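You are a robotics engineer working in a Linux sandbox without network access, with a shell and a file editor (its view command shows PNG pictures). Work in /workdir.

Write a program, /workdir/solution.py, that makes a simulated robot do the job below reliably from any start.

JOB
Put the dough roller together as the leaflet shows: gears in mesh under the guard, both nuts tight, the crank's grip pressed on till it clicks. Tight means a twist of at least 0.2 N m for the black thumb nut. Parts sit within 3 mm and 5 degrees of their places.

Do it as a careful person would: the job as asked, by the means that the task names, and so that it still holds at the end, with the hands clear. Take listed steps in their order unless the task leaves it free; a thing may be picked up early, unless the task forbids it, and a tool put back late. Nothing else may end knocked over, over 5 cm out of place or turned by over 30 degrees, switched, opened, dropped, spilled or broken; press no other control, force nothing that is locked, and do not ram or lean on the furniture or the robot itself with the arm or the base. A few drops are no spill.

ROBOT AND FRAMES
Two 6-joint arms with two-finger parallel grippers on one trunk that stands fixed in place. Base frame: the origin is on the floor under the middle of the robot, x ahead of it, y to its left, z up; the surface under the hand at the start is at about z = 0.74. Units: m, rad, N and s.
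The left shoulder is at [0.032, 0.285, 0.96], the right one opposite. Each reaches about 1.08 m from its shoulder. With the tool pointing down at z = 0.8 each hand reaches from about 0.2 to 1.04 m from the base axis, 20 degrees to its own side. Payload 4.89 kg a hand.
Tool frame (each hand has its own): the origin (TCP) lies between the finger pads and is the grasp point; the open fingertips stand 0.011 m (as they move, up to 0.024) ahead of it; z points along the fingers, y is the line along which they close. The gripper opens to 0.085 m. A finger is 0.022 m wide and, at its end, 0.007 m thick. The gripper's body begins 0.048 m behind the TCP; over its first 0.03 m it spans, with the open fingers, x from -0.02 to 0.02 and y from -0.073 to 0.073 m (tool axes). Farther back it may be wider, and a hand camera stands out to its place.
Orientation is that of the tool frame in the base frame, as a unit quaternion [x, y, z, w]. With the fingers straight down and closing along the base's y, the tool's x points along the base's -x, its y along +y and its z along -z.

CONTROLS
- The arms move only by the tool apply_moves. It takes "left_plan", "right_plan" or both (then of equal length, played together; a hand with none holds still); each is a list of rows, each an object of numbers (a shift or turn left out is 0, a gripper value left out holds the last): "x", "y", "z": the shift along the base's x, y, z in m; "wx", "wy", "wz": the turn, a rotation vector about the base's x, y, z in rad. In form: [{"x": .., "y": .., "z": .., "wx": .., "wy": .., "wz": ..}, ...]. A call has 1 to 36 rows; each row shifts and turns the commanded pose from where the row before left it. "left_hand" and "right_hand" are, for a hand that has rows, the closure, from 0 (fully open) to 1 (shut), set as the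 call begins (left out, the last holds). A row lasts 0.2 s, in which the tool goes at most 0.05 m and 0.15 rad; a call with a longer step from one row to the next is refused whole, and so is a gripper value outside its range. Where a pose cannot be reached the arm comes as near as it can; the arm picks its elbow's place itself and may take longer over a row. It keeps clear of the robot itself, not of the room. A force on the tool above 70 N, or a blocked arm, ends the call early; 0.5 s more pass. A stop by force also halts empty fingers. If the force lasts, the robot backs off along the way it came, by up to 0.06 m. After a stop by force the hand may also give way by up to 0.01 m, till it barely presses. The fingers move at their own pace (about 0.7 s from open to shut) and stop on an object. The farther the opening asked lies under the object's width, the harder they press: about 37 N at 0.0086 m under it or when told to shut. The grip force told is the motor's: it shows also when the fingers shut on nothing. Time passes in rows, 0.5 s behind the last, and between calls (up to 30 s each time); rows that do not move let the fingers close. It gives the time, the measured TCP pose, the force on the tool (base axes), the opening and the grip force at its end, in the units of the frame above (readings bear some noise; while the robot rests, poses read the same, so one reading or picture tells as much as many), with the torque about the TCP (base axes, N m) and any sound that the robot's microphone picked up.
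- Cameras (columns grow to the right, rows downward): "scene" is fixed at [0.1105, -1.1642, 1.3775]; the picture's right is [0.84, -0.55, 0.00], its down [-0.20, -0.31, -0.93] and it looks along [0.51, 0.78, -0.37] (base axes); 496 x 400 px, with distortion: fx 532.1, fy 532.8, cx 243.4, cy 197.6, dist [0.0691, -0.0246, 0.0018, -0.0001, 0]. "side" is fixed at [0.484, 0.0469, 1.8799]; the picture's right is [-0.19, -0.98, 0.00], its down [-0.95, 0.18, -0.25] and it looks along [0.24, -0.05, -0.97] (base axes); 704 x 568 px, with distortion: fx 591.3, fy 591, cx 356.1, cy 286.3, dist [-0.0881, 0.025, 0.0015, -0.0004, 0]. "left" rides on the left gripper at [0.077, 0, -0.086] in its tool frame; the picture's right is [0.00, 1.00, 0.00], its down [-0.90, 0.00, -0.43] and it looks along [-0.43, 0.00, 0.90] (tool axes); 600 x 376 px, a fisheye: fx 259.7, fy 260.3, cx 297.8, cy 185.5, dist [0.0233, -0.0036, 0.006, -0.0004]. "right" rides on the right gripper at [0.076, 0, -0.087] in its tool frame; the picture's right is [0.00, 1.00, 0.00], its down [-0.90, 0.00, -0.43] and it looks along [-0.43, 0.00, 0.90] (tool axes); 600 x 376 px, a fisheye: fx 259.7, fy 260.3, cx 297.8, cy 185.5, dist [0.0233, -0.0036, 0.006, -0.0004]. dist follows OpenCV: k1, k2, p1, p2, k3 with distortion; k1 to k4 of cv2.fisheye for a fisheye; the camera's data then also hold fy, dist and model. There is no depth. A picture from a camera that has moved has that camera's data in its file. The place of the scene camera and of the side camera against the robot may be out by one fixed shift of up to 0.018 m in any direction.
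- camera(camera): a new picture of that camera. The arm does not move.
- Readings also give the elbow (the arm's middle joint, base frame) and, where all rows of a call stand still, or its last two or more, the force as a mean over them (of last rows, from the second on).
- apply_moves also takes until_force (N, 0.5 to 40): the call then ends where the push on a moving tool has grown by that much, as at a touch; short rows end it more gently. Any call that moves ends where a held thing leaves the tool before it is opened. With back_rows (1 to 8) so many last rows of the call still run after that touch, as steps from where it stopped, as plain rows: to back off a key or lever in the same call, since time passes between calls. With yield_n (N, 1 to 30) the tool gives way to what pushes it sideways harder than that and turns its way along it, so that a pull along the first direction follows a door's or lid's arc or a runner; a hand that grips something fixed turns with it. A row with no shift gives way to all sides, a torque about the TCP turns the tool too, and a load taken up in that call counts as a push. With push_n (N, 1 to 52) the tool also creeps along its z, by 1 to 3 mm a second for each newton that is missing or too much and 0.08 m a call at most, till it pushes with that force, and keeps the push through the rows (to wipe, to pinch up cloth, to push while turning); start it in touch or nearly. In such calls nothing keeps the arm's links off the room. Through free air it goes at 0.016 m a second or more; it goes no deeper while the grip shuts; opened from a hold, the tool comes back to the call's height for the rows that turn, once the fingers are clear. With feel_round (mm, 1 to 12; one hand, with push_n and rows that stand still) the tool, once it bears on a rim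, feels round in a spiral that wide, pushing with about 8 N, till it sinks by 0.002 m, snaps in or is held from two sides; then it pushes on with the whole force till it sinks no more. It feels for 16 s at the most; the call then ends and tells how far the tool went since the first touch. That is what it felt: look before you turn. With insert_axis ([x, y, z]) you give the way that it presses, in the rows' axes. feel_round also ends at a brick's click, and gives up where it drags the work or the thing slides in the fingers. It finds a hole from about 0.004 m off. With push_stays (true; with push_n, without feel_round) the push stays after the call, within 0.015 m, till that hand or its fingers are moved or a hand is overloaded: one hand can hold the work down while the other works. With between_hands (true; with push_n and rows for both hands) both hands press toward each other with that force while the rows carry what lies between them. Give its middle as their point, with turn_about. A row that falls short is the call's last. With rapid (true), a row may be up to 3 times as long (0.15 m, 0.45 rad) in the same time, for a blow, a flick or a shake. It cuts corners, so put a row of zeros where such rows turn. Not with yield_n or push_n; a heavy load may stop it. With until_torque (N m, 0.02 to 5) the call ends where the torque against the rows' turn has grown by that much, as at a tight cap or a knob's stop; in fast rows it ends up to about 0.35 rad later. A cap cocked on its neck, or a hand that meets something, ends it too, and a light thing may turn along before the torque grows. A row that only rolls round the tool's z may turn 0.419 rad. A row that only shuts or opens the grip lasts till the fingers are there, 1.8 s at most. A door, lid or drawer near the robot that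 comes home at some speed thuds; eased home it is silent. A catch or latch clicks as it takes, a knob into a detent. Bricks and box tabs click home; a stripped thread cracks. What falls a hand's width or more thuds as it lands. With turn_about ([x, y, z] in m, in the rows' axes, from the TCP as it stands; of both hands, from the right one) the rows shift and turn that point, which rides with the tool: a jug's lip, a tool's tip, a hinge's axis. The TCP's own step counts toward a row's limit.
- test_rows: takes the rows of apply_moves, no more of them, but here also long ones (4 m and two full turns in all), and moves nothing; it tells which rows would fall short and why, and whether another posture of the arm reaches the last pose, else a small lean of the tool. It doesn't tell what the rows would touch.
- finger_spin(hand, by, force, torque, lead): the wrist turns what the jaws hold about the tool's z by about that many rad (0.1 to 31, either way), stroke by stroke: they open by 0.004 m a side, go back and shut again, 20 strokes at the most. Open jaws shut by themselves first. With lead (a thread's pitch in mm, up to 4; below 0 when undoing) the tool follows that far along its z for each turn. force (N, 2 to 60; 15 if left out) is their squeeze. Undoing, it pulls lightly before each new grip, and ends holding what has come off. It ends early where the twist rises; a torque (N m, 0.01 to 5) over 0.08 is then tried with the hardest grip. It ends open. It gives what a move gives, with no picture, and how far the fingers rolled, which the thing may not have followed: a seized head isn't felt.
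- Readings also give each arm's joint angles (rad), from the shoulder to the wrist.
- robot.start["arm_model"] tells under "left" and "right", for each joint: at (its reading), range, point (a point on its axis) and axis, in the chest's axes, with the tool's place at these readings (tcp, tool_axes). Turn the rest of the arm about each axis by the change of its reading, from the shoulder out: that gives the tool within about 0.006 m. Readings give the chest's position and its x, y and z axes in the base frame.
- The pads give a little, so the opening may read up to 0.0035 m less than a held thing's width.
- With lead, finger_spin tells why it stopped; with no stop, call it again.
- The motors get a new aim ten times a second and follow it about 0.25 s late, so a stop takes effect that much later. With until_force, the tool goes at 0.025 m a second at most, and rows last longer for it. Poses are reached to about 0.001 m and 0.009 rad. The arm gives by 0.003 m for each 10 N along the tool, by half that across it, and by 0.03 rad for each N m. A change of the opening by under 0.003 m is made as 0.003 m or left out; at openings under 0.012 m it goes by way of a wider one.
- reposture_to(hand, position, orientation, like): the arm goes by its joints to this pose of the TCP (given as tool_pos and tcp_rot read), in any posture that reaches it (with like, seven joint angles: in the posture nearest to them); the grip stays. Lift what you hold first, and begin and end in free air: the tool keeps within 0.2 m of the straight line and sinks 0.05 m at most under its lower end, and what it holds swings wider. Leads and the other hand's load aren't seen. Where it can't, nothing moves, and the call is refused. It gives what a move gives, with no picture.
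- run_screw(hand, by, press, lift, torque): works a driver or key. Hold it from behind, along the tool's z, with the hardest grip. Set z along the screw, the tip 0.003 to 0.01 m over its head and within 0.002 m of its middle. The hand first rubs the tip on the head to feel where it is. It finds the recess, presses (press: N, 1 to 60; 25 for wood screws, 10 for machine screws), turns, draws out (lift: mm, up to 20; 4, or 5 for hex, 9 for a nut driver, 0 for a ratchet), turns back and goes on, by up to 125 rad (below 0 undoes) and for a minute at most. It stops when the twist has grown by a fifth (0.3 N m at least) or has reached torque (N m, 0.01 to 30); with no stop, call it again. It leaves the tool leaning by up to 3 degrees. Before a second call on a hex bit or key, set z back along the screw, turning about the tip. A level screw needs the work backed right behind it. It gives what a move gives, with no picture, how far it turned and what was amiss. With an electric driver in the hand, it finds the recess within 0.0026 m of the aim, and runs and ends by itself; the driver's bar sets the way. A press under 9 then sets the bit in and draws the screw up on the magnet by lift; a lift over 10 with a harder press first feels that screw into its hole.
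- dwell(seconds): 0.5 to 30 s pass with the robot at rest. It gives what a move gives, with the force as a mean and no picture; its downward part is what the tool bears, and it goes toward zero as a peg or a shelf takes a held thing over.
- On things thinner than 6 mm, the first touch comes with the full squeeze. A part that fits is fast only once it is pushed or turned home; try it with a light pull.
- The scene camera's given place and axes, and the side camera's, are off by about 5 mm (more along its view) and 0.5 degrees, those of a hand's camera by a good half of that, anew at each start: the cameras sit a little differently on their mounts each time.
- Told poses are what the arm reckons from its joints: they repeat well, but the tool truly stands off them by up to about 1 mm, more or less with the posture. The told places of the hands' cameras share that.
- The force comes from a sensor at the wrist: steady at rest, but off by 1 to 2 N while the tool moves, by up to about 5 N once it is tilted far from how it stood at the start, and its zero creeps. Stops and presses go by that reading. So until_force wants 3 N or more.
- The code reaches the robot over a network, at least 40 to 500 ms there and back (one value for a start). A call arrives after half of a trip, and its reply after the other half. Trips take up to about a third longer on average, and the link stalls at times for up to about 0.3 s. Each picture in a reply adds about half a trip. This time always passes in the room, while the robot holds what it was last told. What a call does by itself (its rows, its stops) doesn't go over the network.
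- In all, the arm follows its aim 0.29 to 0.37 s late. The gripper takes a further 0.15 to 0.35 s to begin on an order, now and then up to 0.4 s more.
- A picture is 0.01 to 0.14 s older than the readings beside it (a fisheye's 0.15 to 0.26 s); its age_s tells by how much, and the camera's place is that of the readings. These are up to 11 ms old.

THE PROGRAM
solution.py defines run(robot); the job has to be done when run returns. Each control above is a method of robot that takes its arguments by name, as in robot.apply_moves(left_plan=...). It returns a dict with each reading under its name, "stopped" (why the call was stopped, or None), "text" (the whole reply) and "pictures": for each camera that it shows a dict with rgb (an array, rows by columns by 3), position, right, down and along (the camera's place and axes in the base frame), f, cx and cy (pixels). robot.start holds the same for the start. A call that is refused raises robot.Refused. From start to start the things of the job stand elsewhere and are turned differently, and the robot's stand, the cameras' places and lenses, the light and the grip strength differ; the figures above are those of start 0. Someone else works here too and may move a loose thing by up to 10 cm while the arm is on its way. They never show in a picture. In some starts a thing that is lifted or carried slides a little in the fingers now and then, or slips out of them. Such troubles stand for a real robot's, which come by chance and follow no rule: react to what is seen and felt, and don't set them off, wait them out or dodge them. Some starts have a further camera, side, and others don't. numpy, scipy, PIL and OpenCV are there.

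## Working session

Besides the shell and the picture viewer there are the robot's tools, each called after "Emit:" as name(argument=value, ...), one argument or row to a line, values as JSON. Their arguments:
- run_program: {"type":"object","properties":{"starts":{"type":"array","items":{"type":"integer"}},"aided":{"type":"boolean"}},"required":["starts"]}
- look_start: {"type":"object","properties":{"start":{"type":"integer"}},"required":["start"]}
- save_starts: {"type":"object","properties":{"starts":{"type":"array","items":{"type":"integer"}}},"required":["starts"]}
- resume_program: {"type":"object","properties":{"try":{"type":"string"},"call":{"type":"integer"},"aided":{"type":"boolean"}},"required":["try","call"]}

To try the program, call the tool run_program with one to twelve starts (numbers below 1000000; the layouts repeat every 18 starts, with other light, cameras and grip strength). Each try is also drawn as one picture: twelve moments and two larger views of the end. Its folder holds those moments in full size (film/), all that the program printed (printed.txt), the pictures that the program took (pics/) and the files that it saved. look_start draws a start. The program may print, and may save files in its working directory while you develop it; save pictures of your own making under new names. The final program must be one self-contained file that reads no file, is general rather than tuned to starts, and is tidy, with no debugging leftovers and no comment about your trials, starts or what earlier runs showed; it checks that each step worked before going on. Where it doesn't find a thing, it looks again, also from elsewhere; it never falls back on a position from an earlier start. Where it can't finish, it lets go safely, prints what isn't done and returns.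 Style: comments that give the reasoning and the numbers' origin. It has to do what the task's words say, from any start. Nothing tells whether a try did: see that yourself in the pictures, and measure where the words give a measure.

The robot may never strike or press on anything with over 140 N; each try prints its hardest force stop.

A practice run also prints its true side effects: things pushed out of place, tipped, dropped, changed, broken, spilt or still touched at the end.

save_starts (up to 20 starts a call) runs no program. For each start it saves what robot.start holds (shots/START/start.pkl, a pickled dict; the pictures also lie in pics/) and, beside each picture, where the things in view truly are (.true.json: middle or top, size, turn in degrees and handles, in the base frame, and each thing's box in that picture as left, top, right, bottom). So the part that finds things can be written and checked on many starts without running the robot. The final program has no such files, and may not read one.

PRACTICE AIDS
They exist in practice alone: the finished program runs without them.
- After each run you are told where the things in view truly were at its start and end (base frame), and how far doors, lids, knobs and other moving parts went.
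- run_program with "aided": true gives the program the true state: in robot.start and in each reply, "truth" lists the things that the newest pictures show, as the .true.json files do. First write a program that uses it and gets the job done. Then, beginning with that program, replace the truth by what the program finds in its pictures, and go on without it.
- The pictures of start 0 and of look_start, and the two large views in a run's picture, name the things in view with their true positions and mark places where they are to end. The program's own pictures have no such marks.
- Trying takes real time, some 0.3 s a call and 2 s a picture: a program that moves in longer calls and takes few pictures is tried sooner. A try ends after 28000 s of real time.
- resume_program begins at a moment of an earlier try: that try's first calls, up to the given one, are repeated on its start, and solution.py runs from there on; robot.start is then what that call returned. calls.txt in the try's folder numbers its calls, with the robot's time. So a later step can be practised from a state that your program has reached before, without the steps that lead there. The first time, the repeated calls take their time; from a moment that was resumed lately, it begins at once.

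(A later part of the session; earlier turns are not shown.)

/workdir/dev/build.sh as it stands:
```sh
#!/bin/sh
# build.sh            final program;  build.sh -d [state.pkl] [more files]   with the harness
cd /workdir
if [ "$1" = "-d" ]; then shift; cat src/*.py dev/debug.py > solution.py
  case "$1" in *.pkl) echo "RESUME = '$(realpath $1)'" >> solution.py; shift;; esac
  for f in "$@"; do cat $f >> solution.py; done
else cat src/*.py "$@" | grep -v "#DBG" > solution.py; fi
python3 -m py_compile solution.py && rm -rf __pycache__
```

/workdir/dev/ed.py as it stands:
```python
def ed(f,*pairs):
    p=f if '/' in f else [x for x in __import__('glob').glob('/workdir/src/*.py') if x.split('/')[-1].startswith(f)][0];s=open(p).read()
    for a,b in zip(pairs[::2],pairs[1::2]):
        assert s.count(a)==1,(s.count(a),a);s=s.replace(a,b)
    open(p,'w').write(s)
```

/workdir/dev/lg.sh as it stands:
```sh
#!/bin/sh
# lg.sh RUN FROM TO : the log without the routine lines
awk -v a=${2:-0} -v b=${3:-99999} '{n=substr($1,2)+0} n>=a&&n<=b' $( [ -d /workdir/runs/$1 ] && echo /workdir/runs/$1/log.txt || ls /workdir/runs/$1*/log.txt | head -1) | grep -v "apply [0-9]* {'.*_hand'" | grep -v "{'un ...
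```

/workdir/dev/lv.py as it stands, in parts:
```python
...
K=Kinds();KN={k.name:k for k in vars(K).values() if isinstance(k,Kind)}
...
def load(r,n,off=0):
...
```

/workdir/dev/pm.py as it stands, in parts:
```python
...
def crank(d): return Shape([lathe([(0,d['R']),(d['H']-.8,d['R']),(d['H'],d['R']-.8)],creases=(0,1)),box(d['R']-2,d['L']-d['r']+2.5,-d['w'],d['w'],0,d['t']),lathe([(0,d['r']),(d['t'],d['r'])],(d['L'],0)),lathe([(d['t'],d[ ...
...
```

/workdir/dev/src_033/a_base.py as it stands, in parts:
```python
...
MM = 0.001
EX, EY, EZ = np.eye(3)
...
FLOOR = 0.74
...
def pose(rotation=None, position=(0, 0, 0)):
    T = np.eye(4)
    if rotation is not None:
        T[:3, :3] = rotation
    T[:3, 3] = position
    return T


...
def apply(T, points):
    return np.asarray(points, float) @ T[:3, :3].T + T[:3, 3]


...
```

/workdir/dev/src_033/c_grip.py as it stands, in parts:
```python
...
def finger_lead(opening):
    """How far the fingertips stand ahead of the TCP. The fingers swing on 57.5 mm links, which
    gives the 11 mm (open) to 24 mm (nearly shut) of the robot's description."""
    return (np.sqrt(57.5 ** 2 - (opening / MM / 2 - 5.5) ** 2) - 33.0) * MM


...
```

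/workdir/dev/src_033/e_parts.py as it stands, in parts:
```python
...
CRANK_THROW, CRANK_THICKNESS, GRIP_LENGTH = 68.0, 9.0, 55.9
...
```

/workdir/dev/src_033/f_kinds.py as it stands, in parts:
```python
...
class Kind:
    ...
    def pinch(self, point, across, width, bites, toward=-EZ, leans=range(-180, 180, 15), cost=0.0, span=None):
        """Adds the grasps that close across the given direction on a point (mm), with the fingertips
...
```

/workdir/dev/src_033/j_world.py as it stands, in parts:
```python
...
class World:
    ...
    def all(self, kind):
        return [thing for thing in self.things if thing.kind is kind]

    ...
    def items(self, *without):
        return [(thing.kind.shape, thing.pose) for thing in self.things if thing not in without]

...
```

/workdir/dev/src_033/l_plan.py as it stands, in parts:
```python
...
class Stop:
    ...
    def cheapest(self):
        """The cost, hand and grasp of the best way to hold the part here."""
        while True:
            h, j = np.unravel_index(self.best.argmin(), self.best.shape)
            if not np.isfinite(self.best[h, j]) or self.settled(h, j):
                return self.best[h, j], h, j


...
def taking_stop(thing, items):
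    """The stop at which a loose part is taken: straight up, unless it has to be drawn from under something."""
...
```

```bash
cd /workdir; sed -n 75,165p src/f_kinds.py; grep -n "def crank_shape" -A16 src/e_parts.py; grep -n "CRANK_THROW\b.*=" src/*.py; cat src/c_grip.py
```

```text
    def pinch(self, point, across, width, bites, toward=-EZ, leans=range(-180, 180, 15), cost=0.0, span=None):
        """Adds the grasps that close across the given direction on a point (mm), with the fingertips
        each of the bites (mm) past it, leaning every way that leaves the hand clear of the part."""
        body = Obstacles([(self.shape, np.eye(4))], room=False)
        spheres = hand_spheres((width + 10) * MM)
        for lean, bite, side in itertools.product(leans, bites, (1, -1)):
            z = apply(turn(across, lean), toward)
            tcp = np.array(point) * MM + z * (bite * MM - finger_lead(width * MM))
            grasp = pose(axes_from(z, side * np.array(across)), tcp)
            # A roller's box is stouter than its round body, and would bar the grasps that are rolled.
            if body.clearance(placed(grasp, spheres)) > 0.5 * MM or self.name.endswith("roller"):
                self.grasps = np.r_[self.grasps, [grasp]]
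                self.widths, self.spans = np.r_[self.widths, width * MM], np.r_[self.spans, (span or width) * MM]
                self.grasp_costs = np.r_[self.grasp_costs, cost + 0.12 * (max(bites) - bite)]

    def pinch_askew(self):
        """Adds grasps across a block's corners, for one that has fallen where the hand cannot be set
        square to it. It turns between the pads, so these only serve to take it to a free spot."""
        size = np.ptp(self.shape.corners, axis=0) / MM
        for axis, angle in itertools.product(np.r_[np.eye(3), -np.eye(3)], (30, 60, 120, 150)):
            across = apply(turn(axis, angle), np.roll(axis, 1))
            self.pinch(self.shape.middle / MM, across, round(np.abs(across) @ size), [2], axis, range(-60, 61, 20),
                       cost=10, span=size.min())


def spun(axis, count):
    return [turn(axis, 360 * k / count) for k in range(count)]


class Kinds:
    """All kinds. Grasp widths are the measured sizes; bites keep the fingertips off the neighbours."""

    def __init__(self):
        sides = (-EZ, EX, EY, EZ)
        self.frame = Kind("frame", frame_shape(), "blue", 0.6)
        self.leaflet = Kind("leaflet", leaflet_shape(), "pale", 0.35)
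        self.leaflet.patches.append(("blue", MM * np.array([on_leaflet(y, z) for y, z in LEAFLET_BLUES])))
        self.rack = Kind("rollers' rack", rack_shape(), "wood", 0.4)
        self.board = Kind("plate's board", plate_board_shape(), "wood", 0.4)
        # On the table a roller lies on its gear and its body's far end, at a slope of 0.9 degrees.
        lying = [(-0.016, 0, -1)]
        self.drive = Kind("drive roller", roller_shape(True), "pale", 0.4, lying, spun(EX, 6), 28.8, gold_from=96)
        self.top = Kind("top roller", roller_shape(False), "pale", 0.4, lying, spun(EX, 12), 28.8, gold_from=96)
        self.bronze = Kind("bronze block", block_shape(35.4, 22.8), "gold", 0.48, sides, spun(EZ, 2))
        self.keeper = Kind("keeper", block_shape(25), "dark", 0.5, sides[:3],
                           spun(EZ, 2) + [shift(z=25 * MM) @ turn(axis, 180) for axis in (EX, EY)])
        self.guard = Kind("guard", guard_shape(), "red", 0.68, (-EZ, -EX, EX, EY, -EY))
        self.plate = Kind("top plate", plate_shape(), "pale", 0.72, turns=spun(EZ, 2), perch=15.5)
        self.nut = Kind("thumb nut", nut_shape(), "dark", 0.72, (-EZ, EZ, EX), spun(EZ, 24))
        self.table = Kind("dough table", dough_table_shape(), "pale", 0.56, (-EZ, EY, EZ, EX), spun(EZ, 2))
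        self.crank = Kind("crank", crank_shape(), "pale", 0.56, (-EZ, (0.044, 1, 0), (0.044, -1, 0)))
        # The grip lies on its cone, whose flank slopes by 2.5 in 32.
        self.grip = Kind("crank grip", grip_shape(), "brown", 0.7, ((32, 0, -2.5), -EZ, EZ), spun(EZ, 24))
        self._add_grasps()
        # The loose parts and their numbers, the plainest first: each one found is ruled out for the next.
        # Both rollers are looked for as the short one.
        self.stock = [(self.guard, 1), (self.plate, 1), (self.top, 2), (self.table, 2), (self.bronze, 2),
                      (self.grip, 1), (self.nut, 2), (self.keeper, 2), (self.crank, 1)]
        self.fixtures = self.frame, self.leaflet, self.rack, self.board

    def _add_grasps(self):
        for s in (1, -1):
            self.frame.pinch((s * POST_X, s * STUD_Y, 150), EX, 13.2, [14], leans=range(-40, 41, 10))
        for roller, roll in itertools.product((self.drive, self.top), np.arange(-30, 31, 7.5)):
            # The gear draws the centre of mass about 12 mm toward its end.
            roller.pinch((12, 0, 0), turn(EX, roll)[:3, 1], 33.8, [9], -turn(EX, roll)[:3, 2], range(-45, 46, 15))
        for block, height in ((self.bronze, 35.4), (self.keeper, 25)):
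            block.pinch((0, 0, height - 6), EX, 20.9, [1, 3, 6, 10], leans=range(-60, 61, 15))
            block.pinch((0, 0, height / 2), EX, 20.9, [3, 8], cost=1)
            block.pinch((0, 0, height / 2), EY, 34.3, [0, 5], cost=1)
            block.pinch((0, 0, height / 2), EZ, height, [-3, 5], toward=EX, cost=2)
            block.pinch_askew()
        self.guard.pinch((0, 0, 134), EY, 54.8, [0, 6, 12], leans=range(-90, 91, 15))
        self.guard.pinch((0, 0, 80), EY, 54.8, [2, 6], cost=1)
        self.guard.pinch((0, 0, 134), EX, 21, [6, 12], leans=range(-90, 91, 15), cost=2)
        self.plate.pinch((0, 0, 4), EY, 56, [0, 2.5, 5, 8], leans=range(-45, 46, 15))
        self.nut.pinch((0, 0, 9.7), EY, 25.9, [0, 2.5, 5])
        self.nut.pinch((0, 0, 7.2), EZ, 14.4, [4], toward=EX, leans=[0], cost=2)
        for x in (-66.9, 66.9):
            self.table.pinch((x, 0, 108), EX, 4, [2, 5, 8], leans=range(-45, 46, 15))
            for y in (-17, 17):
                self.table.pinch((x, y, 60), EX, 4, [8], cost=2)
        self.crank.pinch((0, 0, 13), EY, 23.9, [1, 4, 8, 11], leans=range(-60, 61, 15))
        self.crank.pinch((CRANK_THROW, 0, 28), EX, 8, [1, 5], cost=2)
        self.grip.pinch((0, 0, 38), EY, 22.9, [3, 6, 9])
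93:def crank_shape():
94-    """The hub's socket opens toward -z; the arm runs along x."""
95-    return Shape([lathe([(0, 11.95), (21.8, 11.95), (22.6, 11.15)], creases=(0, 1)),
96-                  box(10, 61.5, -7, 7, 0, 8.8), lathe([(0, 9), (8.8, 9)], (CRANK_THROW, 0)),
97-                  lathe([(8.8, 4), (38.7, 4), (39.7, 3)], (CRANK_THROW, 0), creases=(0, 2))], step=1.5)
98-
99-
100-def grip_shape():
101-    """The bore opens toward -z."""
102-    return Shape([lathe([(0, 8.95), (32, 11.45), (49.8, 11.45), (GRIP_LENGTH, 7.85)])], [ring(4.3, 0)], step=1.5)
103-
104-
105-def rack_shape():
106-    """The board under the rollers, which lie along its x."""
107-    chocks = [box(x - 5, x + 5, y - 20, y + 20, 8, 17) for x in (-50, 50) for y in (-36, 36)]
108-    return Shape([box(-75, 75, -65, 65, 0, 8)] + chocks, step=5)
109-
src/e_parts.py:15:CRANK_THROW, CRANK_THICKNESS, GRIP_LENGTH = 68.0, 9.0, 55.9
src/e_parts.py:97:                  lathe([(8.8, 4), (38.7, 4), (39.7, 3)], (CRANK_THROW, 0), creases=(0, 2))], step=1.5)
src/f_kinds.py:159:        self.crank.pinch((CRANK_THROW, 0, 28), EX, 8, [1, 5], cost=2)


# ---------------------------------------------------------------------------------------------
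# The gripper. Its sizes (mm) come from the robot's description and from its own camera's pictures.
# ---------------------------------------------------------------------------------------------

def finger_lead(opening):
    """How far the fingertips stand ahead of the TCP. The fingers swing on 57.5 mm links, which
    gives the 11 mm (open) to 24 mm (nearly shut) of the robot's description."""
    return (np.sqrt(57.5 ** 2 - (opening / MM / 2 - 5.5) ** 2) - 33.0) * MM


def link(a, b, radius, half_width):
    """A bar of the fingers' linkage between two pivots (y, z)."""
    a, b = np.array(a, float), np.array(b, float)
    run = unit(b - a) * radius
    side = np.array([-run[1], run[0]])
    return prism([a - run + side, b + run + side, b + run - side, a - run - side], -half_width, half_width, "x")


def gripper_shape(opening):
    """The gripper in its tool frame, as it hides things from its own camera, to the nearest 0.5 mm of opening."""
    return _gripper_shape(round(2 * opening / MM) / 4)


@functools.cache
def _gripper_shape(inner):
    tip, solids = finger_lead(2 * inner * MM) / MM, [box(-30, 30, -38, 38, -140, -66)]
    for s in (1, -1):
        solids += [box(-11, 11, s * inner, s * (inner + 7.5), tip - 37.5, tip),
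                   link((s * (inner + 8), tip - 24), (s * (inner + 8), tip - 44), 6, 8),
                   link((s * (inner + 8), tip - 44), (s * (inner + 25.5), tip - 51), 6.5, 14),
                   link((s * 13, -77.5), (s * (inner + 7.5), tip - 44.5), 6, 19.5),
                   link((s * (55 + inner / 6), -64 - inner * 0.56), (s * (inner + 25.5), tip - 51), 6, 14)]
    return Shape(solids, step=6)
```

```bash
cd /workdir; dev/lg.sh 033_start20 366 396 260 | grep -v "^\[[0-9]*\] frame"; for r in 25 31 44 51; do echo "== $r"; grep -E "SETBACK|FIND|found|ASIDE|NUDGE|REFUSED" runs/033_start$r/log.txt | cut -c1-150; done
```

```text
[368] measure dough table [368] True q1.34 lead186 [ 0.26 -0.43 0.04] [-0.09 -0.07 0.09]
[375] HELD 1 85 138 SLID [-1.44 0.66 4.43 -1.08 0.39 -0.41] 1.04 1.25
[378] side 378 [163.36 -12.38 110.53] [-0.08 0.14 0.53 0.02 0.02 -0.09]
[378] HELD 2 107 178 SLID [-0.78 0.53 3.7 -0.32 0.41 -0.44] 0.99 1.19
[378] held q1.19 [ 0.51 -0.54 7.98] [0.61 0.38 0.09]
[381] settle 3 [-0.1 -0.14 -0.21] [-0.05 0.25 0.02]
[382] HELD 1 140 142 [-0. -0.03 -0.03 -0.01 0.01 -0.05] 1.23 1.23
[382] held q1.23 [-0.27 -0.47 0.27] [ 0.48 -0.19 0.19]
[385] settle 3 [-0.17 0.31 0.25] [ 0.29 -0.06 -0.05]
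[386] . apply 9 {'uf': 7.0} t=1482.6 F[-1.6 -1.3 2.7] M[ 0.19 -0.13 0. ] w0.0 stopped in row 9 (right hand): FORCE
[387] SETBACK stopped in row 9 (right hand): FORCE
[395] measure frame [393, 395] True q1.30 lead30 [ 0.21 -0.17 -0.13] [-0.03 -0.05 -0.23]
[395] FIND AGAIN dough table
== 25
[444] SETBACK stopped in row 6 (left hand): the held thing left the tool; the commanded pose is now the measured one < do fill set_down go >
[457] FIND AGAIN crank
[468]   found [74.39 77.94  1.26] [  0.01  -0.11 -12.82]
== 31
[421] SETBACK stopped in row 14 (right hand): the held thing left the tool; the commanded pose is now the measured one < do fill fit_in go >
[429] FIND AGAIN dough table
[441]   found [  5.52 -71.6   -1.09] [ -0.05   1.27 166.85]
== 44
[537] SETBACK stopped in row 4 (left hand): the held thing left the tool; the commanded pose is now the measured one < do fill fit_in line_up >
[546] FIND AGAIN crank grip
[556]   found [17.17 12.71 -2.22] [-14.49  -4.4   -0.71]
== 51
[424] SETBACK stopped in row 7 (right hand): the held thing left the tool; the commanded pose is now the measured one < do fill take guarded >
[431] FIND AGAIN dough table
[441]   found [-1.08 -0.68  0.64] [-0.5   0.2   0.61]
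```

```bash
cd /workdir/dev; cat > _e.py <<'E'
from ed import ed
ed('f_', '''        self.crank.pinch((CRANK_THROW, 0, 28), EX, 8, [1, 5], cost=2)
''', '''        # Fingertips that end near its axis would squeeze the round pin out.
        self.crank.pinch((CRANK_THROW, 0, 28), EX, 8, [3, 5.5], cost=2)
''')
E
python3 _e.py; cat > t18.py <<'E'
from lv import *
st=pickle.load(open('../runs/033_start20/s_590.pkl','rb'))
v,W=load('033_start20',604)
c=W.all(K.crank)[0]; print(c.pose, apply(c.pose,np.array([68,0,28])*MM))
s=taking_stop(c,W.items(c)); cost,h,j=s.cheapest(); g=c.pose@K.crank.grasps[j]
print(cost,h,j,K.crank.widths[j],apply(K.crank.grasps[j],EZ*finger_lead(.008))*1e3, apply(g,EZ*finger_lead(.008))[2]-FLOOR)
E
python3 t18.py; (python3 dry.py 0 3 4 6 > dry_a.txt 2>&1 &); python3 dry.py 2 5 9 10 > dry_b.txt 2>&1; sleep 20; grep -cE "FAIL|NOHOLD|Error" dry_a.txt dry_b.txt; cd ..; dev/build.sh -d; cp -r src dev/src_034
```

```text
[[-0.83 -0.03 -0.56  0.96]
 [-0.55 -0.04  0.83 -0.15]
 [-0.05  1.    0.02  0.75]
 [ 0.    0.    0.    1.  ]] [ 0.89 -0.16  0.75]
2.54392 1 80 0.008 [68. -3. 28.] 0.00528268584715974
dry_a.txt:0
dry_b.txt:0
```

Emit:
run_program(
  starts=[90,93,94,95,96,99,100,102,107,89,91,92],
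)

```text
start 90: the program ran to its end; ended at 2775 s after 775 calls; force stops 0; side effects: none; picture: runs/034_start90/film.png
truly, at the start (base frame, m): blue roller frame middle [0.799, 0.034, 0.833], turned -1.0 degrees; long drive roller middle [0.77, 0.283, 0.769], turned 64.0 degrees; short top roller middle [0.842, 0.27, 0.769], turned 67.0 degrees; top plate middle [0.711, -0.354, 0.76], turned -95.0 degrees; red gear guard middle [0.906, -0.511, 0.813], turned -80.0 degrees; bronze bearing block middle [0.593, -0.309, 0.758], turned -124.0 degrees; black keeper block middle [0.605, -0.22, 0.753], turned 166.0 degrees; white dough table middle [0.859, -0.218, 0.798], turned -93.0 degrees; bronze bearing block middle [0.683, -0.113, 0.758], turned -99.0 degrees; black keeper block middle [0.881, -0.387, 0.753], turned -50.0 degrees; white dough table middle [1.008, -0.308, 0.798], turned 37.0 degrees; roller crank middle [0.581, 0.243, 0.76], turned 114.0 degrees; black thumb nut middle [0.915, 0.297, 0.747], turned -135.0 degrees; black thumb nut middle [0.66, 0.212, 0.747], turned -103.0 degrees; walnut crank grip middle [0.619, 0.106, 0.751], turned 172.0 degrees; beech parts board middle [0.707, -0.399, 0.754], turned -95.0 degrees
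truly, at the end (base frame, m): blue roller frame middle [0.717, 0.028, 0.833], turned -21.0 degrees; long drive roller middle [0.7, 0.034, 0.838], turned -111.0 degrees; short top roller middle [0.71, 0.03, 0.874], turned 69.0 degrees; top plate middle [0.702, 0.034, 0.911], turned -21.0 degrees; red gear guard middle [0.802, -0.004, 0.828], turned -21.0 degrees; bronze bearing block middle [0.778, 0.004, 0.863], turned 159.0 degrees; black keeper block middle [0.778, 0.004, 0.894], turned 159.0 degrees; white dough table middle [0.723, 0.089, 0.813], turned -20.0 degrees; bronze bearing block middle [0.625, 0.062, 0.863], turned 159.0 degrees; black keeper block middle [0.625, 0.062, 0.894], turned 159.0 degrees; white dough table middle [0.68, -0.022, 0.813], turned 159.0 degrees; roller crank middle [0.595, 0.074, 0.805], turned 72.0 degrees; black thumb nut middle [0.772, -0.014, 0.922], turned -41.0 degrees; black thumb nut middle [0.632, 0.081, 0.922], turned -159.0 degrees; walnut crank grip middle [0.578, 0.08, 0.77], turned -111.0 degrees
The dough roller is put together.
calls 775 setbacks ['stopped in row 29 (right hand): the held thing lef', 'stopped in row 7 (right hand): the held thing left', 'stopped in row 4 (right hand): the held thing left', 'stopped in row 10 (right hand): the held thing lef']

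start 93: the program ran to its end; ended at 2293 s after 696 calls; force stops 0; side effects: none; picture: runs/034_start93/film.png
truly, at the start (base frame, m): blue roller frame middle [0.822, 0.039, 0.833], turned 16.0 degrees; long drive roller middle [0.831, -0.222, 0.769], turned -105.0 degrees; short top roller middle [0.758, -0.223, 0.769], turned -102.0 degrees; top plate middle [0.795, 0.315, 0.76], turned 90.0 degrees; red gear guard middle [0.865, 0.269, 0.813], turned 163.0 degrees; bronze bearing block middle [0.558, 0.315, 0.758], turned 137.0 degrees; black keeper block middle [0.884, 0.564, 0.753], turned 1.0 degrees; white dough table middle [0.567, 0.093, 0.798], turned -123.0 degrees; bronze bearing block middle [0.89, 0.486, 0.758], turned -15.0 degrees; black keeper block middle [0.628, 0.302, 0.753], turned 142.0 degrees; white dough table middle [0.63, 0.496, 0.798], turned -154.0 degrees; roller crank middle [0.641, -0.09, 0.76], turned -87.0 degrees; black thumb nut middle [0.788, -0.389, 0.747], turned 79.0 degrees; black thumb nut middle [0.985, -0.125, 0.747], turned 103.0 degrees; walnut crank grip middle [0.937, -0.415, 0.751], turned 149.0 degrees; leaflet middle [0.465, -0.244, 0.873], turned 87.0 degrees
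truly, at the end (base frame, m): blue roller frame middle [0.747, 0.069, 0.833], turned 77.0 degrees; long drive roller middle [0.743, 0.052, 0.838], turned 167.0 degrees; short top roller middle [0.746, 0.061, 0.874], turned 166.0 degrees; top plate middle [0.744, 0.054, 0.911], turned 76.0 degrees; red gear guard middle [0.768, 0.158, 0.828], turned 77.0 degrees; bronze bearing block middle [0.724, -0.026, 0.863], turned -104.0 degrees; black keeper block middle [0.762, 0.133, 0.894], turned 77.0 degrees; white dough table middle [0.801, 0.039, 0.813], turned -104.0 degrees; bronze bearing block middle [0.763, 0.133, 0.863], turned -104.0 degrees; black keeper block middle [0.724, -0.026, 0.894], turned -104.0 degrees; white dough table middle [0.685, 0.067, 0.813], turned -103.0 degrees; roller crank middle [0.716, -0.058, 0.805], turned -17.0 degrees; black thumb nut middle [0.705, -0.021, 0.922], turned -163.0 degrees; black thumb nut middle [0.782, 0.129, 0.922], turned -21.0 degrees; walnut crank grip middle [0.712, -0.074, 0.77], turned -13.0 degrees
The dough roller is put together.
calls 696 setbacks ['the crank is not on its shaft']

start 94: the program ran to its end; ended at 2060 s after 614 calls; force stops 0; side effects: none; picture: runs/034_start94/film.png
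truly, at the start (base frame, m): blue roller frame middle [0.84, 0.218, 0.833], turned 102.0 degrees; long drive roller middle [0.726, 0.489, 0.769], turned 87.0 degrees; short top roller middle [0.797, 0.505, 0.769], turned 90.0 degrees; top plate middle [0.768, -0.046, 0.76], turned -90.0 degrees; red gear guard middle [0.663, -0.003, 0.813], turned 174.0 degrees; bronze bearing block middle [0.58, -0.015, 0.758], turned 148.0 degrees; black keeper block middle [0.57, -0.115, 0.753], turned -114.0 degrees; white dough table middle [0.948, -0.221, 0.798], turned 103.0 degrees; bronze bearing block middle [0.687, 0.114, 0.758], turned 30.0 degrees; black keeper block middle [0.738, -0.274, 0.753], turned -99.0 degrees; white dough table middle [0.591, -0.292, 0.798], turned 102.0 degrees; roller crank middle [0.72, 0.687, 0.76], turned 47.0 degrees; black thumb nut middle [0.646, 0.258, 0.747], turned 51.0 degrees; black thumb nut middle [0.632, 0.415, 0.747], turned 86.0 degrees; walnut crank grip middle [0.565, 0.164, 0.751], turned 167.0 degrees; beech parts board middle [0.761, 0.5, 0.748], turned -69.0 degrees
truly, at the end (base frame, m): blue roller frame middle [0.84, 0.218, 0.833], turned 102.0 degrees; long drive roller middle [0.844, 0.2, 0.838], turned -168.0 degrees; short top roller middle [0.841, 0.21, 0.874], turned 12.0 degrees; top plate middle [0.843, 0.202, 0.911], turned 102.0 degrees; red gear guard middle [0.82, 0.307, 0.828], turned 102.0 degrees; bronze bearing block middle [0.861, 0.122, 0.863], turned -78.0 degrees; black keeper block middle [0.826, 0.282, 0.894], turned -77.0 degrees; white dough table middle [0.902, 0.215, 0.813], turned -77.0 degrees; bronze bearing block middle [0.826, 0.282, 0.863], turned 102.0 degrees; black keeper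 block middle [0.861, 0.122, 0.894], turned -77.0 degrees; white dough table middle [0.785, 0.19, 0.813], turned 102.0 degrees; roller crank middle [0.867, 0.09, 0.805], turned 11.0 degrees; black thumb nut middle [0.841, 0.118, 0.922], turned -30.0 degrees; black thumb nut middle [0.845, 0.287, 0.922], turned 56.0 degrees; walnut crank grip middle [0.871, 0.074, 0.77], turned -167.0 degrees
The dough roller is put together.
calls 614 setbacks []

start 95: the program ran to its end; ended at 2184 s after 629 calls; force stops 0; side effects: none; picture: runs/034_start95/film.png
truly, at the start (base frame, m): blue roller frame middle [0.549, 0.045, 0.833], turned -1.0 degrees; long drive roller middle [0.536, 0.402, 0.769], turned 72.0 degrees; short top roller middle [0.609, 0.399, 0.769], turned 75.0 degrees; top plate middle [0.46, -0.185, 0.76], turned -86.0 degrees; red gear guard middle [0.332, -0.357, 0.751], turned 177.0 degrees; bronze bearing block middle [0.336, -0.218, 0.758], turned -167.0 degrees; black keeper block middle [0.368, -0.271, 0.753], turned 178.0 degrees; white dough table middle [0.73, -0.286, 0.798], turned 169.0 degrees; bronze bearing block middle [0.643, -0.127, 0.758], turned -8.0 degrees; black keeper block middle [0.325, -0.139, 0.753], turned 19.0 degrees; white dough table middle [0.665, -0.443, 0.798], turned -40.0 degrees; roller crank middle [0.446, 0.489, 0.76], turned -76.0 degrees; black thumb nut middle [0.647, 0.183, 0.747], turned 95.0 degrees; black thumb nut middle [0.613, 0.259, 0.747], turned 163.0 degrees; walnut crank grip middle [0.691, 0.317, 0.751], turned -139.0 degrees; beech parts board middle [0.572, 0.403, 0.748], turned -84.0 degrees
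truly, at the end (base frame, m): blue roller frame middle [0.547, 0.04, 0.833], turned -20.0 degrees; long drive roller middle [0.529, 0.047, 0.838], turned -110.0 degrees; short top roller middle [0.539, 0.043, 0.874], turned 70.0 degrees; top plate middle [0.532, 0.045, 0.911], turned -21.0 degrees; red gear guard middle [0.631, 0.008, 0.828], turned -21.0 degrees; bronze bearing block middle [0.454, 0.075, 0.863], turned -20.0 degrees; black keeper block middle [0.454, 0.074, 0.894], turned -20.0 degrees; white dough table middle [0.552, 0.102, 0.813], turned 160.0 degrees; bronze bearing block middle [0.609, 0.017, 0.863], turned 160.0 degrees; black keeper block middle [0.608, 0.017, 0.894], turned 160.0 degrees; white dough table middle [0.51, -0.01, 0.813], turned -20.0 degrees; roller crank middle [0.424, 0.085, 0.805], turned 71.0 degrees; black thumb nut middle [0.601, -0.001, 0.922], turned 67.0 degrees; black thumb nut middle [0.462, 0.093, 0.922], turned -119.0 degrees; walnut crank grip middle [0.408, 0.091, 0.77], turned 69.0 degrees
The dough roller is put together.
calls 629 setbacks []

start 96: the program ran to its end; ended at 7667 s after 1742 calls; force stops 0; side effects: none; picture: runs/034_start96/film.png
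truly, at the start (base frame, m): blue roller frame middle [0.726, 0.107, 0.833], turned -177.0 degrees; long drive roller middle [0.742, 0.372, 0.769], turned 53.0 degrees; short top roller middle [0.81, 0.345, 0.769], turned 56.0 degrees; top plate middle [0.673, -0.213, 0.76], turned -100.0 degrees; red gear guard middle [0.931, -0.07, 0.813], turned -151.0 degrees; bronze bearing block middle [0.754, -0.37, 0.758], turned 5.0 degrees; black keeper block middle [0.57, -0.29, 0.753], turned 161.0 degrees; white dough table middle [0.785, -0.222, 0.798], turned 98.0 degrees; bronze bearing block middle [0.859, -0.048, 0.758], turned -96.0 degrees; black keeper block middle [0.53, -0.207, 0.753], turned -36.0 degrees; white dough table middle [0.999, -0.228, 0.798], turned -85.0 degrees; roller crank middle [0.553, -0.057, 0.76], turned -28.0 degrees; black thumb nut middle [0.543, 0.217, 0.747], turned -62.0 degrees; black thumb nut middle [0.566, 0.387, 0.747], turned -81.0 degrees; walnut crank grip middle [0.513, 0.071, 0.751], turned 50.0 degrees; beech parts board middle [0.664, -0.257, 0.754], turned -100.0 degrees
truly, at the end (base frame, m): blue roller frame middle [0.704, 0.083, 0.833], turned 83.0 degrees; long drive roller middle [0.701, 0.065, 0.838], turned -7.0 degrees; short top roller middle [0.703, 0.076, 0.874], turned 173.0 degrees; top plate middle [0.702, 0.068, 0.911], turned 83.0 degrees; red gear guard middle [0.714, 0.173, 0.828], turned 84.0 degrees; bronze bearing block middle [0.712, 0.149, 0.863], turned -97.0 degrees; black keeper block middle [0.691, -0.014, 0.894], turned -97.0 degrees; white dough table middle [0.642, 0.075, 0.813], turned 84.0 degrees; bronze bearing block middle [0.692, -0.014, 0.863], turned 83.0 degrees; black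 keeper block middle [0.711, 0.149, 0.894], turned 83.0 degrees; white dough table middle [0.76, 0.06, 0.813], turned -97.0 degrees; roller crank middle [0.688, -0.047, 0.805], turned 174.0 degrees; black thumb nut middle [0.672, -0.012, 0.922], turned 147.0 degrees; black thumb nut middle [0.731, 0.146, 0.922], turned -138.0 degrees; walnut crank grip middle [0.687, -0.064, 0.77], turned -7.0 degrees
The dough roller is put together.
calls 1742 setbacks ['the keeper is not where it was', 'stopped in row 16 (right hand): the held thing lef', 'the crank does not come to lie as it should', 'the crank does not come to lie as it should', 'the crank does not come to lie as it should', 'the crank does not come to lie as it should', 'the crank does not come to lie as it should', 'the arm fell short of a pose', 'the crank does not come to lie as it should']

start 99: the program ran to its end; ended at 2007 s after 567 calls; force stops 0; side effects: none; picture: runs/034_start99/film.png
truly, at the start (base frame, m): blue roller frame middle [0.768, 0.033, 0.833], turned 83.0 degrees; long drive roller middle [0.789, 0.362, 0.769], turned 52.0 degrees; short top roller middle [0.856, 0.334, 0.769], turned 54.0 degrees; top plate middle [0.694, -0.231, 0.76], turned -94.0 degrees; red gear guard middle [0.568, -0.144, 0.813], turned -65.0 degrees; bronze bearing block middle [0.594, -0.005, 0.758], turned 109.0 degrees; black keeper block middle [0.913, -0.442, 0.753], turned -59.0 degrees; white dough table middle [0.794, -0.201, 0.798], turned -90.0 degrees; bronze bearing block middle [0.948, -0.152, 0.758], turned 89.0 degrees; black keeper block middle [0.708, -0.495, 0.753], turned -144.0 degrees; white dough table middle [0.846, -0.356, 0.798], turned 3.0 degrees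; roller crank middle [0.611, 0.243, 0.76], turned -91.0 degrees; black thumb nut middle [0.538, 0.214, 0.747], turned -163.0 degrees; black thumb nut middle [0.613, 0.051, 0.747], turned -166.0 degrees; walnut crank grip middle [0.555, 0.42, 0.751], turned -93.0 degrees; beech parts board middle [0.691, -0.276, 0.754], turned -94.0 degrees
truly, at the end (base frame, m): blue roller frame middle [0.767, 0.033, 0.833], turned 83.0 degrees; long drive roller middle [0.765, 0.015, 0.838], turned -7.0 degrees; short top roller middle [0.766, 0.025, 0.874], turned -7.0 degrees; top plate middle [0.766, 0.018, 0.911], turned -97.0 degrees; red gear guard middle [0.778, 0.124, 0.828], turned 84.0 degrees; bronze bearing block middle [0.775, 0.099, 0.863], turned -97.0 degrees; black keeper block middle [0.756, -0.064, 0.894], turned 83.0 degrees; white dough table middle [0.825, 0.011, 0.813], turned -97.0 degrees; bronze bearing block middle [0.756, -0.064, 0.863], turned -97.0 degrees; black keeper block middle [0.775, 0.099, 0.894], turned 84.0 degrees; white dough table middle [0.706, 0.025, 0.813], turned -96.0 degrees; roller crank middle [0.752, -0.097, 0.805], turned 175.0 degrees; black thumb nut middle [0.736, -0.062, 0.922], turned -11.0 degrees; black thumb nut middle [0.795, 0.096, 0.922], turned 122.0 degrees; walnut crank grip middle [0.751, -0.114, 0.77], turned -7.0 degrees
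The dough roller is put together.
calls 567 setbacks []

start 100: the program ran to its end; ended at 1830 s after 555 calls; force stops 0; side effects: none; picture: runs/034_start100/film.png
truly, at the start (base frame, m): blue roller frame middle [0.716, 0.097, 0.833], turned -163.0 degrees; long drive roller middle [0.752, 0.421, 0.769], turned 62.0 degrees; short top roller middle [0.823, 0.405, 0.769], turned 65.0 degrees; top plate middle [0.672, -0.167, 0.76], turned -99.0 degrees; red gear guard middle [0.761, -0.14, 0.813], turned 179.0 degrees; bronze bearing block middle [0.566, -0.187, 0.758], turned 19.0 degrees; black keeper block middle [0.562, -0.119, 0.753], turned -35.0 degrees; white dough table middle [0.874, -0.094, 0.798], turned 8.0 degrees; bronze bearing block middle [0.522, 0.014, 0.758], turned 159.0 degrees; black keeper block middle [0.489, -0.28, 0.753], turned -106.0 degrees; white dough table middle [0.801, -0.332, 0.798], turned -83.0 degrees; roller crank middle [0.528, 0.442, 0.76], turned 153.0 degrees; black thumb nut middle [0.643, 0.278, 0.747], turned 130.0 degrees; black thumb nut middle [0.623, 0.353, 0.747], turned -126.0 degrees; walnut crank grip middle [0.522, 0.235, 0.751], turned -108.0 degrees; beech parts board middle [0.665, -0.212, 0.754], turned -99.0 degrees
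truly, at the end (base frame, m): blue roller frame middle [0.763, 0.091, 0.833], turned -53.0 degrees; long drive roller middle [0.751, 0.106, 0.838], turned 37.0 degrees; short top roller middle [0.759, 0.097, 0.874], turned 37.0 degrees; top plate middle [0.753, 0.104, 0.911], turned 127.0 degrees; red gear guard middle [0.818, 0.019, 0.828], turned -53.0 degrees; bronze bearing block middle [0.703, 0.17, 0.863], turned 127.0 degrees; black keeper block middle [0.704, 0.169, 0.894], turned -53.0 degrees; white dough table middle [0.8, 0.14, 0.813], turned -53.0 degrees; bronze bearing block middle [0.803, 0.039, 0.863], turned 127.0 degrees; black keeper block middle [0.803, 0.039, 0.894], turned -53.0 degrees; white dough table middle [0.706, 0.068, 0.813], turned -53.0 degrees; roller crank middle [0.684, 0.195, 0.805], turned -148.0 degrees; black thumb nut middle [0.787, 0.027, 0.922], turned 159.0 degrees; black thumb nut middle [0.719, 0.182, 0.922], turned 12.0 degrees; walnut crank grip middle [0.673, 0.209, 0.77], turned 37.0 degrees
The dough roller is put together.
calls 555 setbacks []

start 102: the program ran to its end; ended at 2867 s after 800 calls; force stops 0; side effects: none; picture: runs/034_start102/film.png
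truly, at the start (base frame, m): blue roller frame middle [0.751, 0.099, 0.833], turned 163.0 degrees; long drive roller middle [0.852, 0.413, 0.769], turned 56.0 degrees; short top roller middle [0.922, 0.39, 0.769], turned 59.0 degrees; top plate middle [0.821, -0.173, 0.76], turned -86.0 degrees; red gear guard middle [0.719, -0.335, 0.751], turned 60.0 degrees; bronze bearing block middle [0.554, 0.169, 0.758], turned 82.0 degrees; black keeper block middle [0.732, -0.156, 0.753], turned 63.0 degrees; white dough table middle [0.957, -0.039, 0.798], turned 105.0 degrees; bronze bearing block middle [0.625, -0.385, 0.758], turned 91.0 degrees; black keeper block middle [0.644, -0.264, 0.753], turned -80.0 degrees; white dough table middle [0.957, -0.26, 0.798], turned -73.0 degrees; roller crank middle [0.687, 0.41, 0.76], turned 177.0 degrees; black thumb nut middle [0.74, 0.315, 0.747], turned -110.0 degrees; black thumb nut middle [0.578, 0.439, 0.747], turned -66.0 degrees; walnut crank grip middle [0.749, 0.5, 0.751], turned -108.0 degrees; beech parts board middle [0.824, -0.218, 0.754], turned -86.0 degrees
truly, at the end (base frame, m): blue roller frame middle [0.694, 0.049, 0.833], turned 53.0 degrees; long drive roller middle [0.683, 0.034, 0.838], turned 143.0 degrees; short top roller middle [0.69, 0.042, 0.874], turned 143.0 degrees; top plate middle [0.684, 0.036, 0.911], turned -127.0 degrees; red gear guard middle [0.749, 0.121, 0.828], turned 53.0 degrees; bronze bearing block middle [0.636, -0.03, 0.863], turned 53.0 degrees; black keeper block middle [0.734, 0.102, 0.894], turned 53.0 degrees; white dough table middle [0.733, 0.0, 0.813], turned -127.0 degrees; bronze bearing block middle [0.735, 0.102, 0.863], turned 53.0 degrees; black keeper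 block middle [0.636, -0.03, 0.894], turned 52.0 degrees; white dough table middle [0.637, 0.073, 0.813], turned -127.0 degrees; roller crank middle [0.615, -0.055, 0.805], turned -41.0 degrees; black thumb nut middle [0.75, 0.089, 0.922], turned -58.0 degrees; black thumb nut middle [0.619, -0.017, 0.922], turned -162.0 degrees; walnut crank grip middle [0.605, -0.069, 0.77], turned 143.0 degrees
The dough roller is put together.
calls 800 setbacks ['stopped in row 36 (right hand): the held thing lef', 'the bronze block is not where it was', 'stopped in row 8 (left hand): the held thing left ']

start 107: the program ran to its end; ended at 2141 s after 588 calls; force stops 0; side effects: none; picture: runs/034_start107/film.png
truly, at the start (base frame, m): blue roller frame middle [0.521, 0.075, 0.833], turned -173.0 degrees; long drive roller middle [0.5, 0.347, 0.769], turned 82.0 degrees; short top roller middle [0.573, 0.355, 0.769], turned 84.0 degrees; top plate middle [0.455, -0.265, 0.76], turned -90.0 degrees; red gear guard middle [0.332, -0.392, 0.813], turned 106.0 degrees; bronze bearing block middle [0.361, -0.044, 0.758], turned 161.0 degrees; black keeper block middle [0.26, -0.212, 0.753], turned -165.0 degrees; white dough table middle [0.638, -0.104, 0.798], turned 162.0 degrees; bronze bearing block middle [0.349, -0.151, 0.758], turned 96.0 degrees; black keeper block middle [0.348, -0.275, 0.753], turned 122.0 degrees; white dough table middle [0.603, -0.354, 0.798], turned -80.0 degrees; roller crank middle [0.316, 0.351, 0.76], turned -111.0 degrees; black thumb nut middle [0.327, 0.471, 0.747], turned 33.0 degrees; black thumb nut middle [0.278, 0.129, 0.747], turned 74.0 degrees; walnut crank grip middle [0.38, 0.334, 0.751], turned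 75.0 degrees; beech parts board middle [0.455, -0.31, 0.754], turned -90.0 degrees
truly, at the end (base frame, m): blue roller frame middle [0.42, 0.083, 0.833], turned 157.0 degrees; long drive roller middle [0.437, 0.075, 0.838], turned 67.0 degrees; short top roller middle [0.427, 0.079, 0.874], turned 67.0 degrees; top plate middle [0.434, 0.076, 0.911], turned -23.0 degrees; red gear guard middle [0.336, 0.118, 0.828], turned 157.0 degrees; bronze bearing block middle [0.359, 0.108, 0.863], turned -23.0 degrees; black keeper block middle [0.51, 0.045, 0.894], turned 157.0 degrees; white dough table middle [0.458, 0.132, 0.813], turned 158.0 degrees; bronze bearing block middle [0.51, 0.045, 0.863], turned 157.0 degrees; black keeper block middle [0.36, 0.108, 0.894], turned 157.0 degrees; white dough table middle [0.412, 0.022, 0.813], turned -23.0 degrees; roller crank middle [0.541, 0.033, 0.805], turned -112.0 degrees; black thumb nut middle [0.503, 0.026, 0.922], turned 126.0 degrees; black thumb nut middle [0.367, 0.127, 0.922], turned 15.0 degrees; walnut crank grip middle [0.557, 0.027, 0.77], turned -112.0 degrees
The dough roller is put together.
calls 588 setbacks []

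start 89: the program ran to its end; ended at 2761 s after 856 calls; force stops 0; side effects: none; picture: runs/034_start89/film.png
truly, at the start (base frame, m): blue roller frame middle [0.521, 0.075, 0.833], turned -173.0 degrees; long drive roller middle [0.5, 0.347, 0.769], turned 82.0 degrees; short top roller middle [0.573, 0.355, 0.769], turned 84.0 degrees; top plate middle [0.455, -0.265, 0.76], turned -90.0 degrees; red gear guard middle [0.332, -0.392, 0.813], turned 106.0 degrees; bronze bearing block middle [0.361, -0.044, 0.758], turned 161.0 degrees; black keeper block middle [0.26, -0.212, 0.753], turned -165.0 degrees; white dough table middle [0.638, -0.104, 0.798], turned 162.0 degrees; bronze bearing block middle [0.349, -0.151, 0.758], turned 96.0 degrees; black keeper block middle [0.348, -0.275, 0.753], turned 122.0 degrees; white dough table middle [0.603, -0.354, 0.798], turned -80.0 degrees; roller crank middle [0.316, 0.351, 0.76], turned -111.0 degrees; black thumb nut middle [0.327, 0.471, 0.747], turned 33.0 degrees; black thumb nut middle [0.278, 0.129, 0.747], turned 74.0 degrees; walnut crank grip middle [0.38, 0.334, 0.751], turned 75.0 degrees; beech parts board middle [0.536, 0.354, 0.748], turned -74.0 degrees
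truly, at the end (base frame, m): blue roller frame middle [0.42, 0.081, 0.833], turned 157.0 degrees; long drive roller middle [0.437, 0.074, 0.838], turned -113.0 degrees; short top roller middle [0.427, 0.078, 0.874], turned 67.0 degrees; top plate middle [0.435, 0.074, 0.911], turned -23.0 degrees; red gear guard middle [0.337, 0.116, 0.828], turned 157.0 degrees; bronze bearing block middle [0.359, 0.106, 0.863], turned -23.0 degrees; black keeper block middle [0.511, 0.043, 0.894], turned 157.0 degrees; white dough table middle [0.412, 0.019, 0.813], turned -22.0 degrees; bronze bearing block middle [0.51, 0.042, 0.863], turned 157.0 degrees; black keeper block middle [0.359, 0.106, 0.894], turned 157.0 degrees; white dough table middle [0.459, 0.13, 0.813], turned -22.0 degrees; roller crank middle [0.541, 0.029, 0.805], turned 66.0 degrees; black thumb nut middle [0.503, 0.024, 0.922], turned -10.0 degrees; black thumb nut middle [0.367, 0.125, 0.922], turned 120.0 degrees; walnut crank grip middle [0.556, 0.022, 0.77], turned 65.0 degrees
The dough roller is put together.
calls 856 setbacks ['the crank has slid too far in the fingers']

start 91: the program ran to its end; ended at 2131 s after 644 calls; force stops 0; side effects: none; picture: runs/034_start91/film.png
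truly, at the start (base frame, m): blue roller frame middle [0.667, 0.027, 0.833], turned 2.0 degrees; long drive roller middle [0.666, 0.283, 0.769], turned 57.0 degrees; short top roller middle [0.735, 0.261, 0.769], turned 60.0 degrees; top plate middle [0.651, -0.32, 0.76], turned -89.0 degrees; red gear guard middle [0.446, -0.421, 0.813], turned -140.0 degrees; bronze bearing block middle [0.783, -0.167, 0.758], turned 173.0 degrees; black keeper block middle [0.448, -0.117, 0.753], turned 26.0 degrees; white dough table middle [0.881, -0.167, 0.798], turned 38.0 degrees; bronze bearing block middle [0.536, -0.177, 0.758], turned 126.0 degrees; black keeper block middle [0.441, -0.221, 0.753], turned 39.0 degrees; white dough table middle [0.901, -0.451, 0.798], turned -95.0 degrees; roller crank middle [0.566, 0.401, 0.76], turned -79.0 degrees; black thumb nut middle [0.509, 0.289, 0.747], turned 2.0 degrees; black thumb nut middle [0.594, 0.309, 0.747], turned 175.0 degrees; walnut crank grip middle [0.518, 0.217, 0.751], turned 108.0 degrees; beech parts board middle [0.652, -0.365, 0.754], turned -89.0 degrees
truly, at the end (base frame, m): blue roller frame middle [0.667, 0.027, 0.833], turned 2.0 degrees; long drive roller middle [0.649, 0.026, 0.838], turned -88.0 degrees; short top roller middle [0.66, 0.026, 0.874], turned 92.0 degrees; top plate middle [0.651, 0.027, 0.911], turned -178.0 degrees; red gear guard middle [0.758, 0.03, 0.828], turned 2.0 degrees; bronze bearing block middle [0.569, 0.022, 0.863], turned 2.0 degrees; black keeper block middle [0.733, 0.029, 0.894], turned 2.0 degrees; white dough table middle [0.654, -0.034, 0.813], turned -178.0 degrees; bronze bearing block middle [0.734, 0.029, 0.863], turned 2.0 degrees; black keeper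 block middle [0.57, 0.022, 0.894], turned 2.0 degrees; white dough table middle [0.649, 0.086, 0.813], turned -177.0 degrees; roller crank middle [0.537, 0.021, 0.805], turned 94.0 degrees; black thumb nut middle [0.734, 0.01, 0.922], turned 49.0 degrees; black thumb nut middle [0.568, 0.043, 0.922], turned 145.0 degrees; walnut crank grip middle [0.52, 0.02, 0.77], turned 93.0 degrees
The dough roller is put together.
calls 644 setbacks ['stopped in row 9 (right hand): the held thing left']

start 92: the program ran to its end; ended at 2110 s after 637 calls; force stops 0; side effects: none; picture: runs/034_start92/film.png
truly, at the start (base frame, m): blue roller frame middle [0.759, 0.041, 0.833], turned 94.0 degrees; long drive roller middle [0.803, 0.351, 0.769], turned 77.0 degrees; short top roller middle [0.876, 0.354, 0.769], turned 79.0 degrees; top plate middle [0.708, -0.291, 0.76], turned -88.0 degrees; red gear guard middle [0.833, -0.284, 0.813], turned 73.0 degrees; bronze bearing block middle [0.616, -0.198, 0.758], turned -82.0 degrees; black keeper block middle [0.605, -0.448, 0.753], turned -86.0 degrees; white dough table middle [0.981, 0.029, 0.798], turned -2.0 degrees; bronze bearing block middle [0.907, -0.066, 0.758], turned 129.0 degrees; black keeper block middle [0.947, -0.252, 0.753], turned 159.0 degrees; white dough table middle [0.965, -0.432, 0.798], turned 175.0 degrees; roller crank middle [0.583, 0.047, 0.76], turned 82.0 degrees; black thumb nut middle [0.595, 0.127, 0.747], turned -31.0 degrees; black thumb nut middle [0.63, 0.379, 0.747], turned 173.0 degrees; walnut crank grip middle [0.565, 0.221, 0.751], turned -9.0 degrees; beech parts board middle [0.71, -0.336, 0.754], turned -88.0 degrees
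truly, at the end (base frame, m): blue roller frame middle [0.759, 0.041, 0.833], turned 94.0 degrees; long drive roller middle [0.76, 0.023, 0.838], turned 4.0 degrees; short top roller middle [0.76, 0.033, 0.874], turned 4.0 degrees; top plate middle [0.761, 0.024, 0.911], turned -86.0 degrees; red gear guard middle [0.754, 0.132, 0.828], turned 94.0 degrees; bronze bearing block middle [0.755, 0.107, 0.863], turned -86.0 degrees; black keeper block middle [0.755, 0.107, 0.894], turned -86.0 degrees; white dough table middle [0.82, 0.029, 0.813], turned -86.0 degrees; bronze bearing block middle [0.766, -0.057, 0.863], turned 94.0 degrees; black keeper block middle [0.766, -0.057, 0.894], turned -87.0 degrees; white dough table middle [0.701, 0.021, 0.813], turned -86.0 degrees; roller crank middle [0.768, -0.089, 0.805], turned -175.0 degrees; black thumb nut middle [0.746, -0.058, 0.922], turned 149.0 degrees; black thumb nut middle [0.775, 0.108, 0.922], turned 24.0 degrees; walnut crank grip middle [0.77, -0.107, 0.77], turned 4.0 degrees
The dough roller is put together.
calls 637 setbacks []
```

```bash
cd /workdir; dev/lg.sh 034_start96 0 99999 150 | awk '/STEP do crank t/{f=1} f' | grep -E "SETBACK|FIND|found|ASIDE|NUDGE|nudged|grab|set_down|measure crank.*True q.* lead" | grep -v "measure crank \[[0-9]*\] " | head -48
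```

```text
[552] measure crank [550, 552] True q1.05 lead111 [ 0.01 0.48 -0.03] [0.02 0. 0.27]
[552] grab right crank lean30 w23.9 play9 [2. 0. 9.54]
[561] SETBACK stopped in row 16 (right hand): the held thing left the tool; the commanded pose is now the measured one < do fill fit_in go >
[576] FIND AGAIN crank
[586] measure crank [584, 586] True q0.82 lead102 [-0.02 0.13 0.35] [-0.53 0.28 -0.07]
[586] found [-90.04 12.65 -68.3 ] [ 5.12 -93.03 16.36]
[586] NUDGE crank [-149.86 48.18 10.01]
[592] nudged [-33.26 43.72 0.82] [0. 0. 0.]
[592] FIND AGAIN crank
[603] measure crank [601, 603] True q0.88 lead105 [-0.16 0.65 0.88] [ 5.35 1.55 -0. ]
[603] found [47.33 28.08 -0.45] [ 5.29 1.15 -0.14]
[603] NUDGE crank [-149.3 48.48 8.62]
[609] nudged [-7.86 54.25 1.71] [0. 0. 0.]
[609] FIND AGAIN crank
[620] measure crank [618, 620] True q1.02 lead103 [ 0.03 -0.05 -0.05] [-0.3 0.16 0.03]
[620] found [55.11 -0.1 -2.41] [-5.69 -1.09 0.28]
[620] NUDGE crank [-150.49 47.94 9.74]
[626] nudged [-33.84 43.28 1.69] [0. 0. 0.]
[626] FIND AGAIN crank
[637] measure crank [635, 637] True q1.00 lead109 [ 0.02 -0.01 0.03] [-0.36 0.11 0.1 ]
[637] found [46.96 28.65 -1.64] [ 0.96 0.15 -0.06]
[637] NUDGE crank [-150.11 48.17 9.52]
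[643] nudged [-33.92 43.38 2.85] [0. 0. 0.]
[643] FIND AGAIN crank
[654] measure crank [652, 654] True q1.01 lead57 [-0.17 -0.12 0.86] [1.09 0.58 0.13]
[654] found [47.45 27.96 -2.31] [-0.11 -0.09 0.15]
[654] NUDGE crank [-150.34 47.9 10.16]
[660] nudged [-34.74 44.01 2.94] [0. 0. 0.]
[660] FIND AGAIN crank
[671] measure crank [669, 671] True q0.81 lead100 [-0.09 -0.01 -0.15] [-1.89 -0.74 -0.01]
[671] found [47.78 29.51 -3.23] [-0.2 0.08 -0.11]
[671] NUDGE crank [-149.97 48.16 9.87]
[677] nudged [-36.14 44.1 2.41] [0. 0. 0.]
[677] FIND AGAIN crank
[688] measure crank [686, 688] True q0.96 lead117 [-0.04 0.36 -0.17] [ 0.43 -0.06 0.01]
[688] found [48.46 30.68 -2.9 ] [ 0.03 -0.21 -0.13]
[688] NUDGE crank [-149.77 47.96 9.51]
[694] nudged [-37.2 44.47 2.27] [0. 0. 0.]
[694] SETBACK the crank does not come to lie as it should < do fill >
[707] FIND AGAIN crank
[717] measure crank [715, 717] True q1.00 lead118 [ 0.01 0.09 -0.04] [0.26 0.18 0.05]
[717] found [48.65 30.96 -2.19] [-0.53 0.21 0.18]
[717] NUDGE crank [-150.15 48.02 9.62]
[723] nudged [-38.15 44.78 3.38] [0. 0. 0.]
[723] FIND AGAIN crank
[734] measure crank [732, 734] True q1.04 lead112 [ 0.02 -0.04 0.04] [0.13 0.35 0.2 ]
[734] found [49.22 32.44 -3.33] [ 0.55 -0.03 0.07]
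[734] NUDGE crank [-149.99 47.95 9.59]
```

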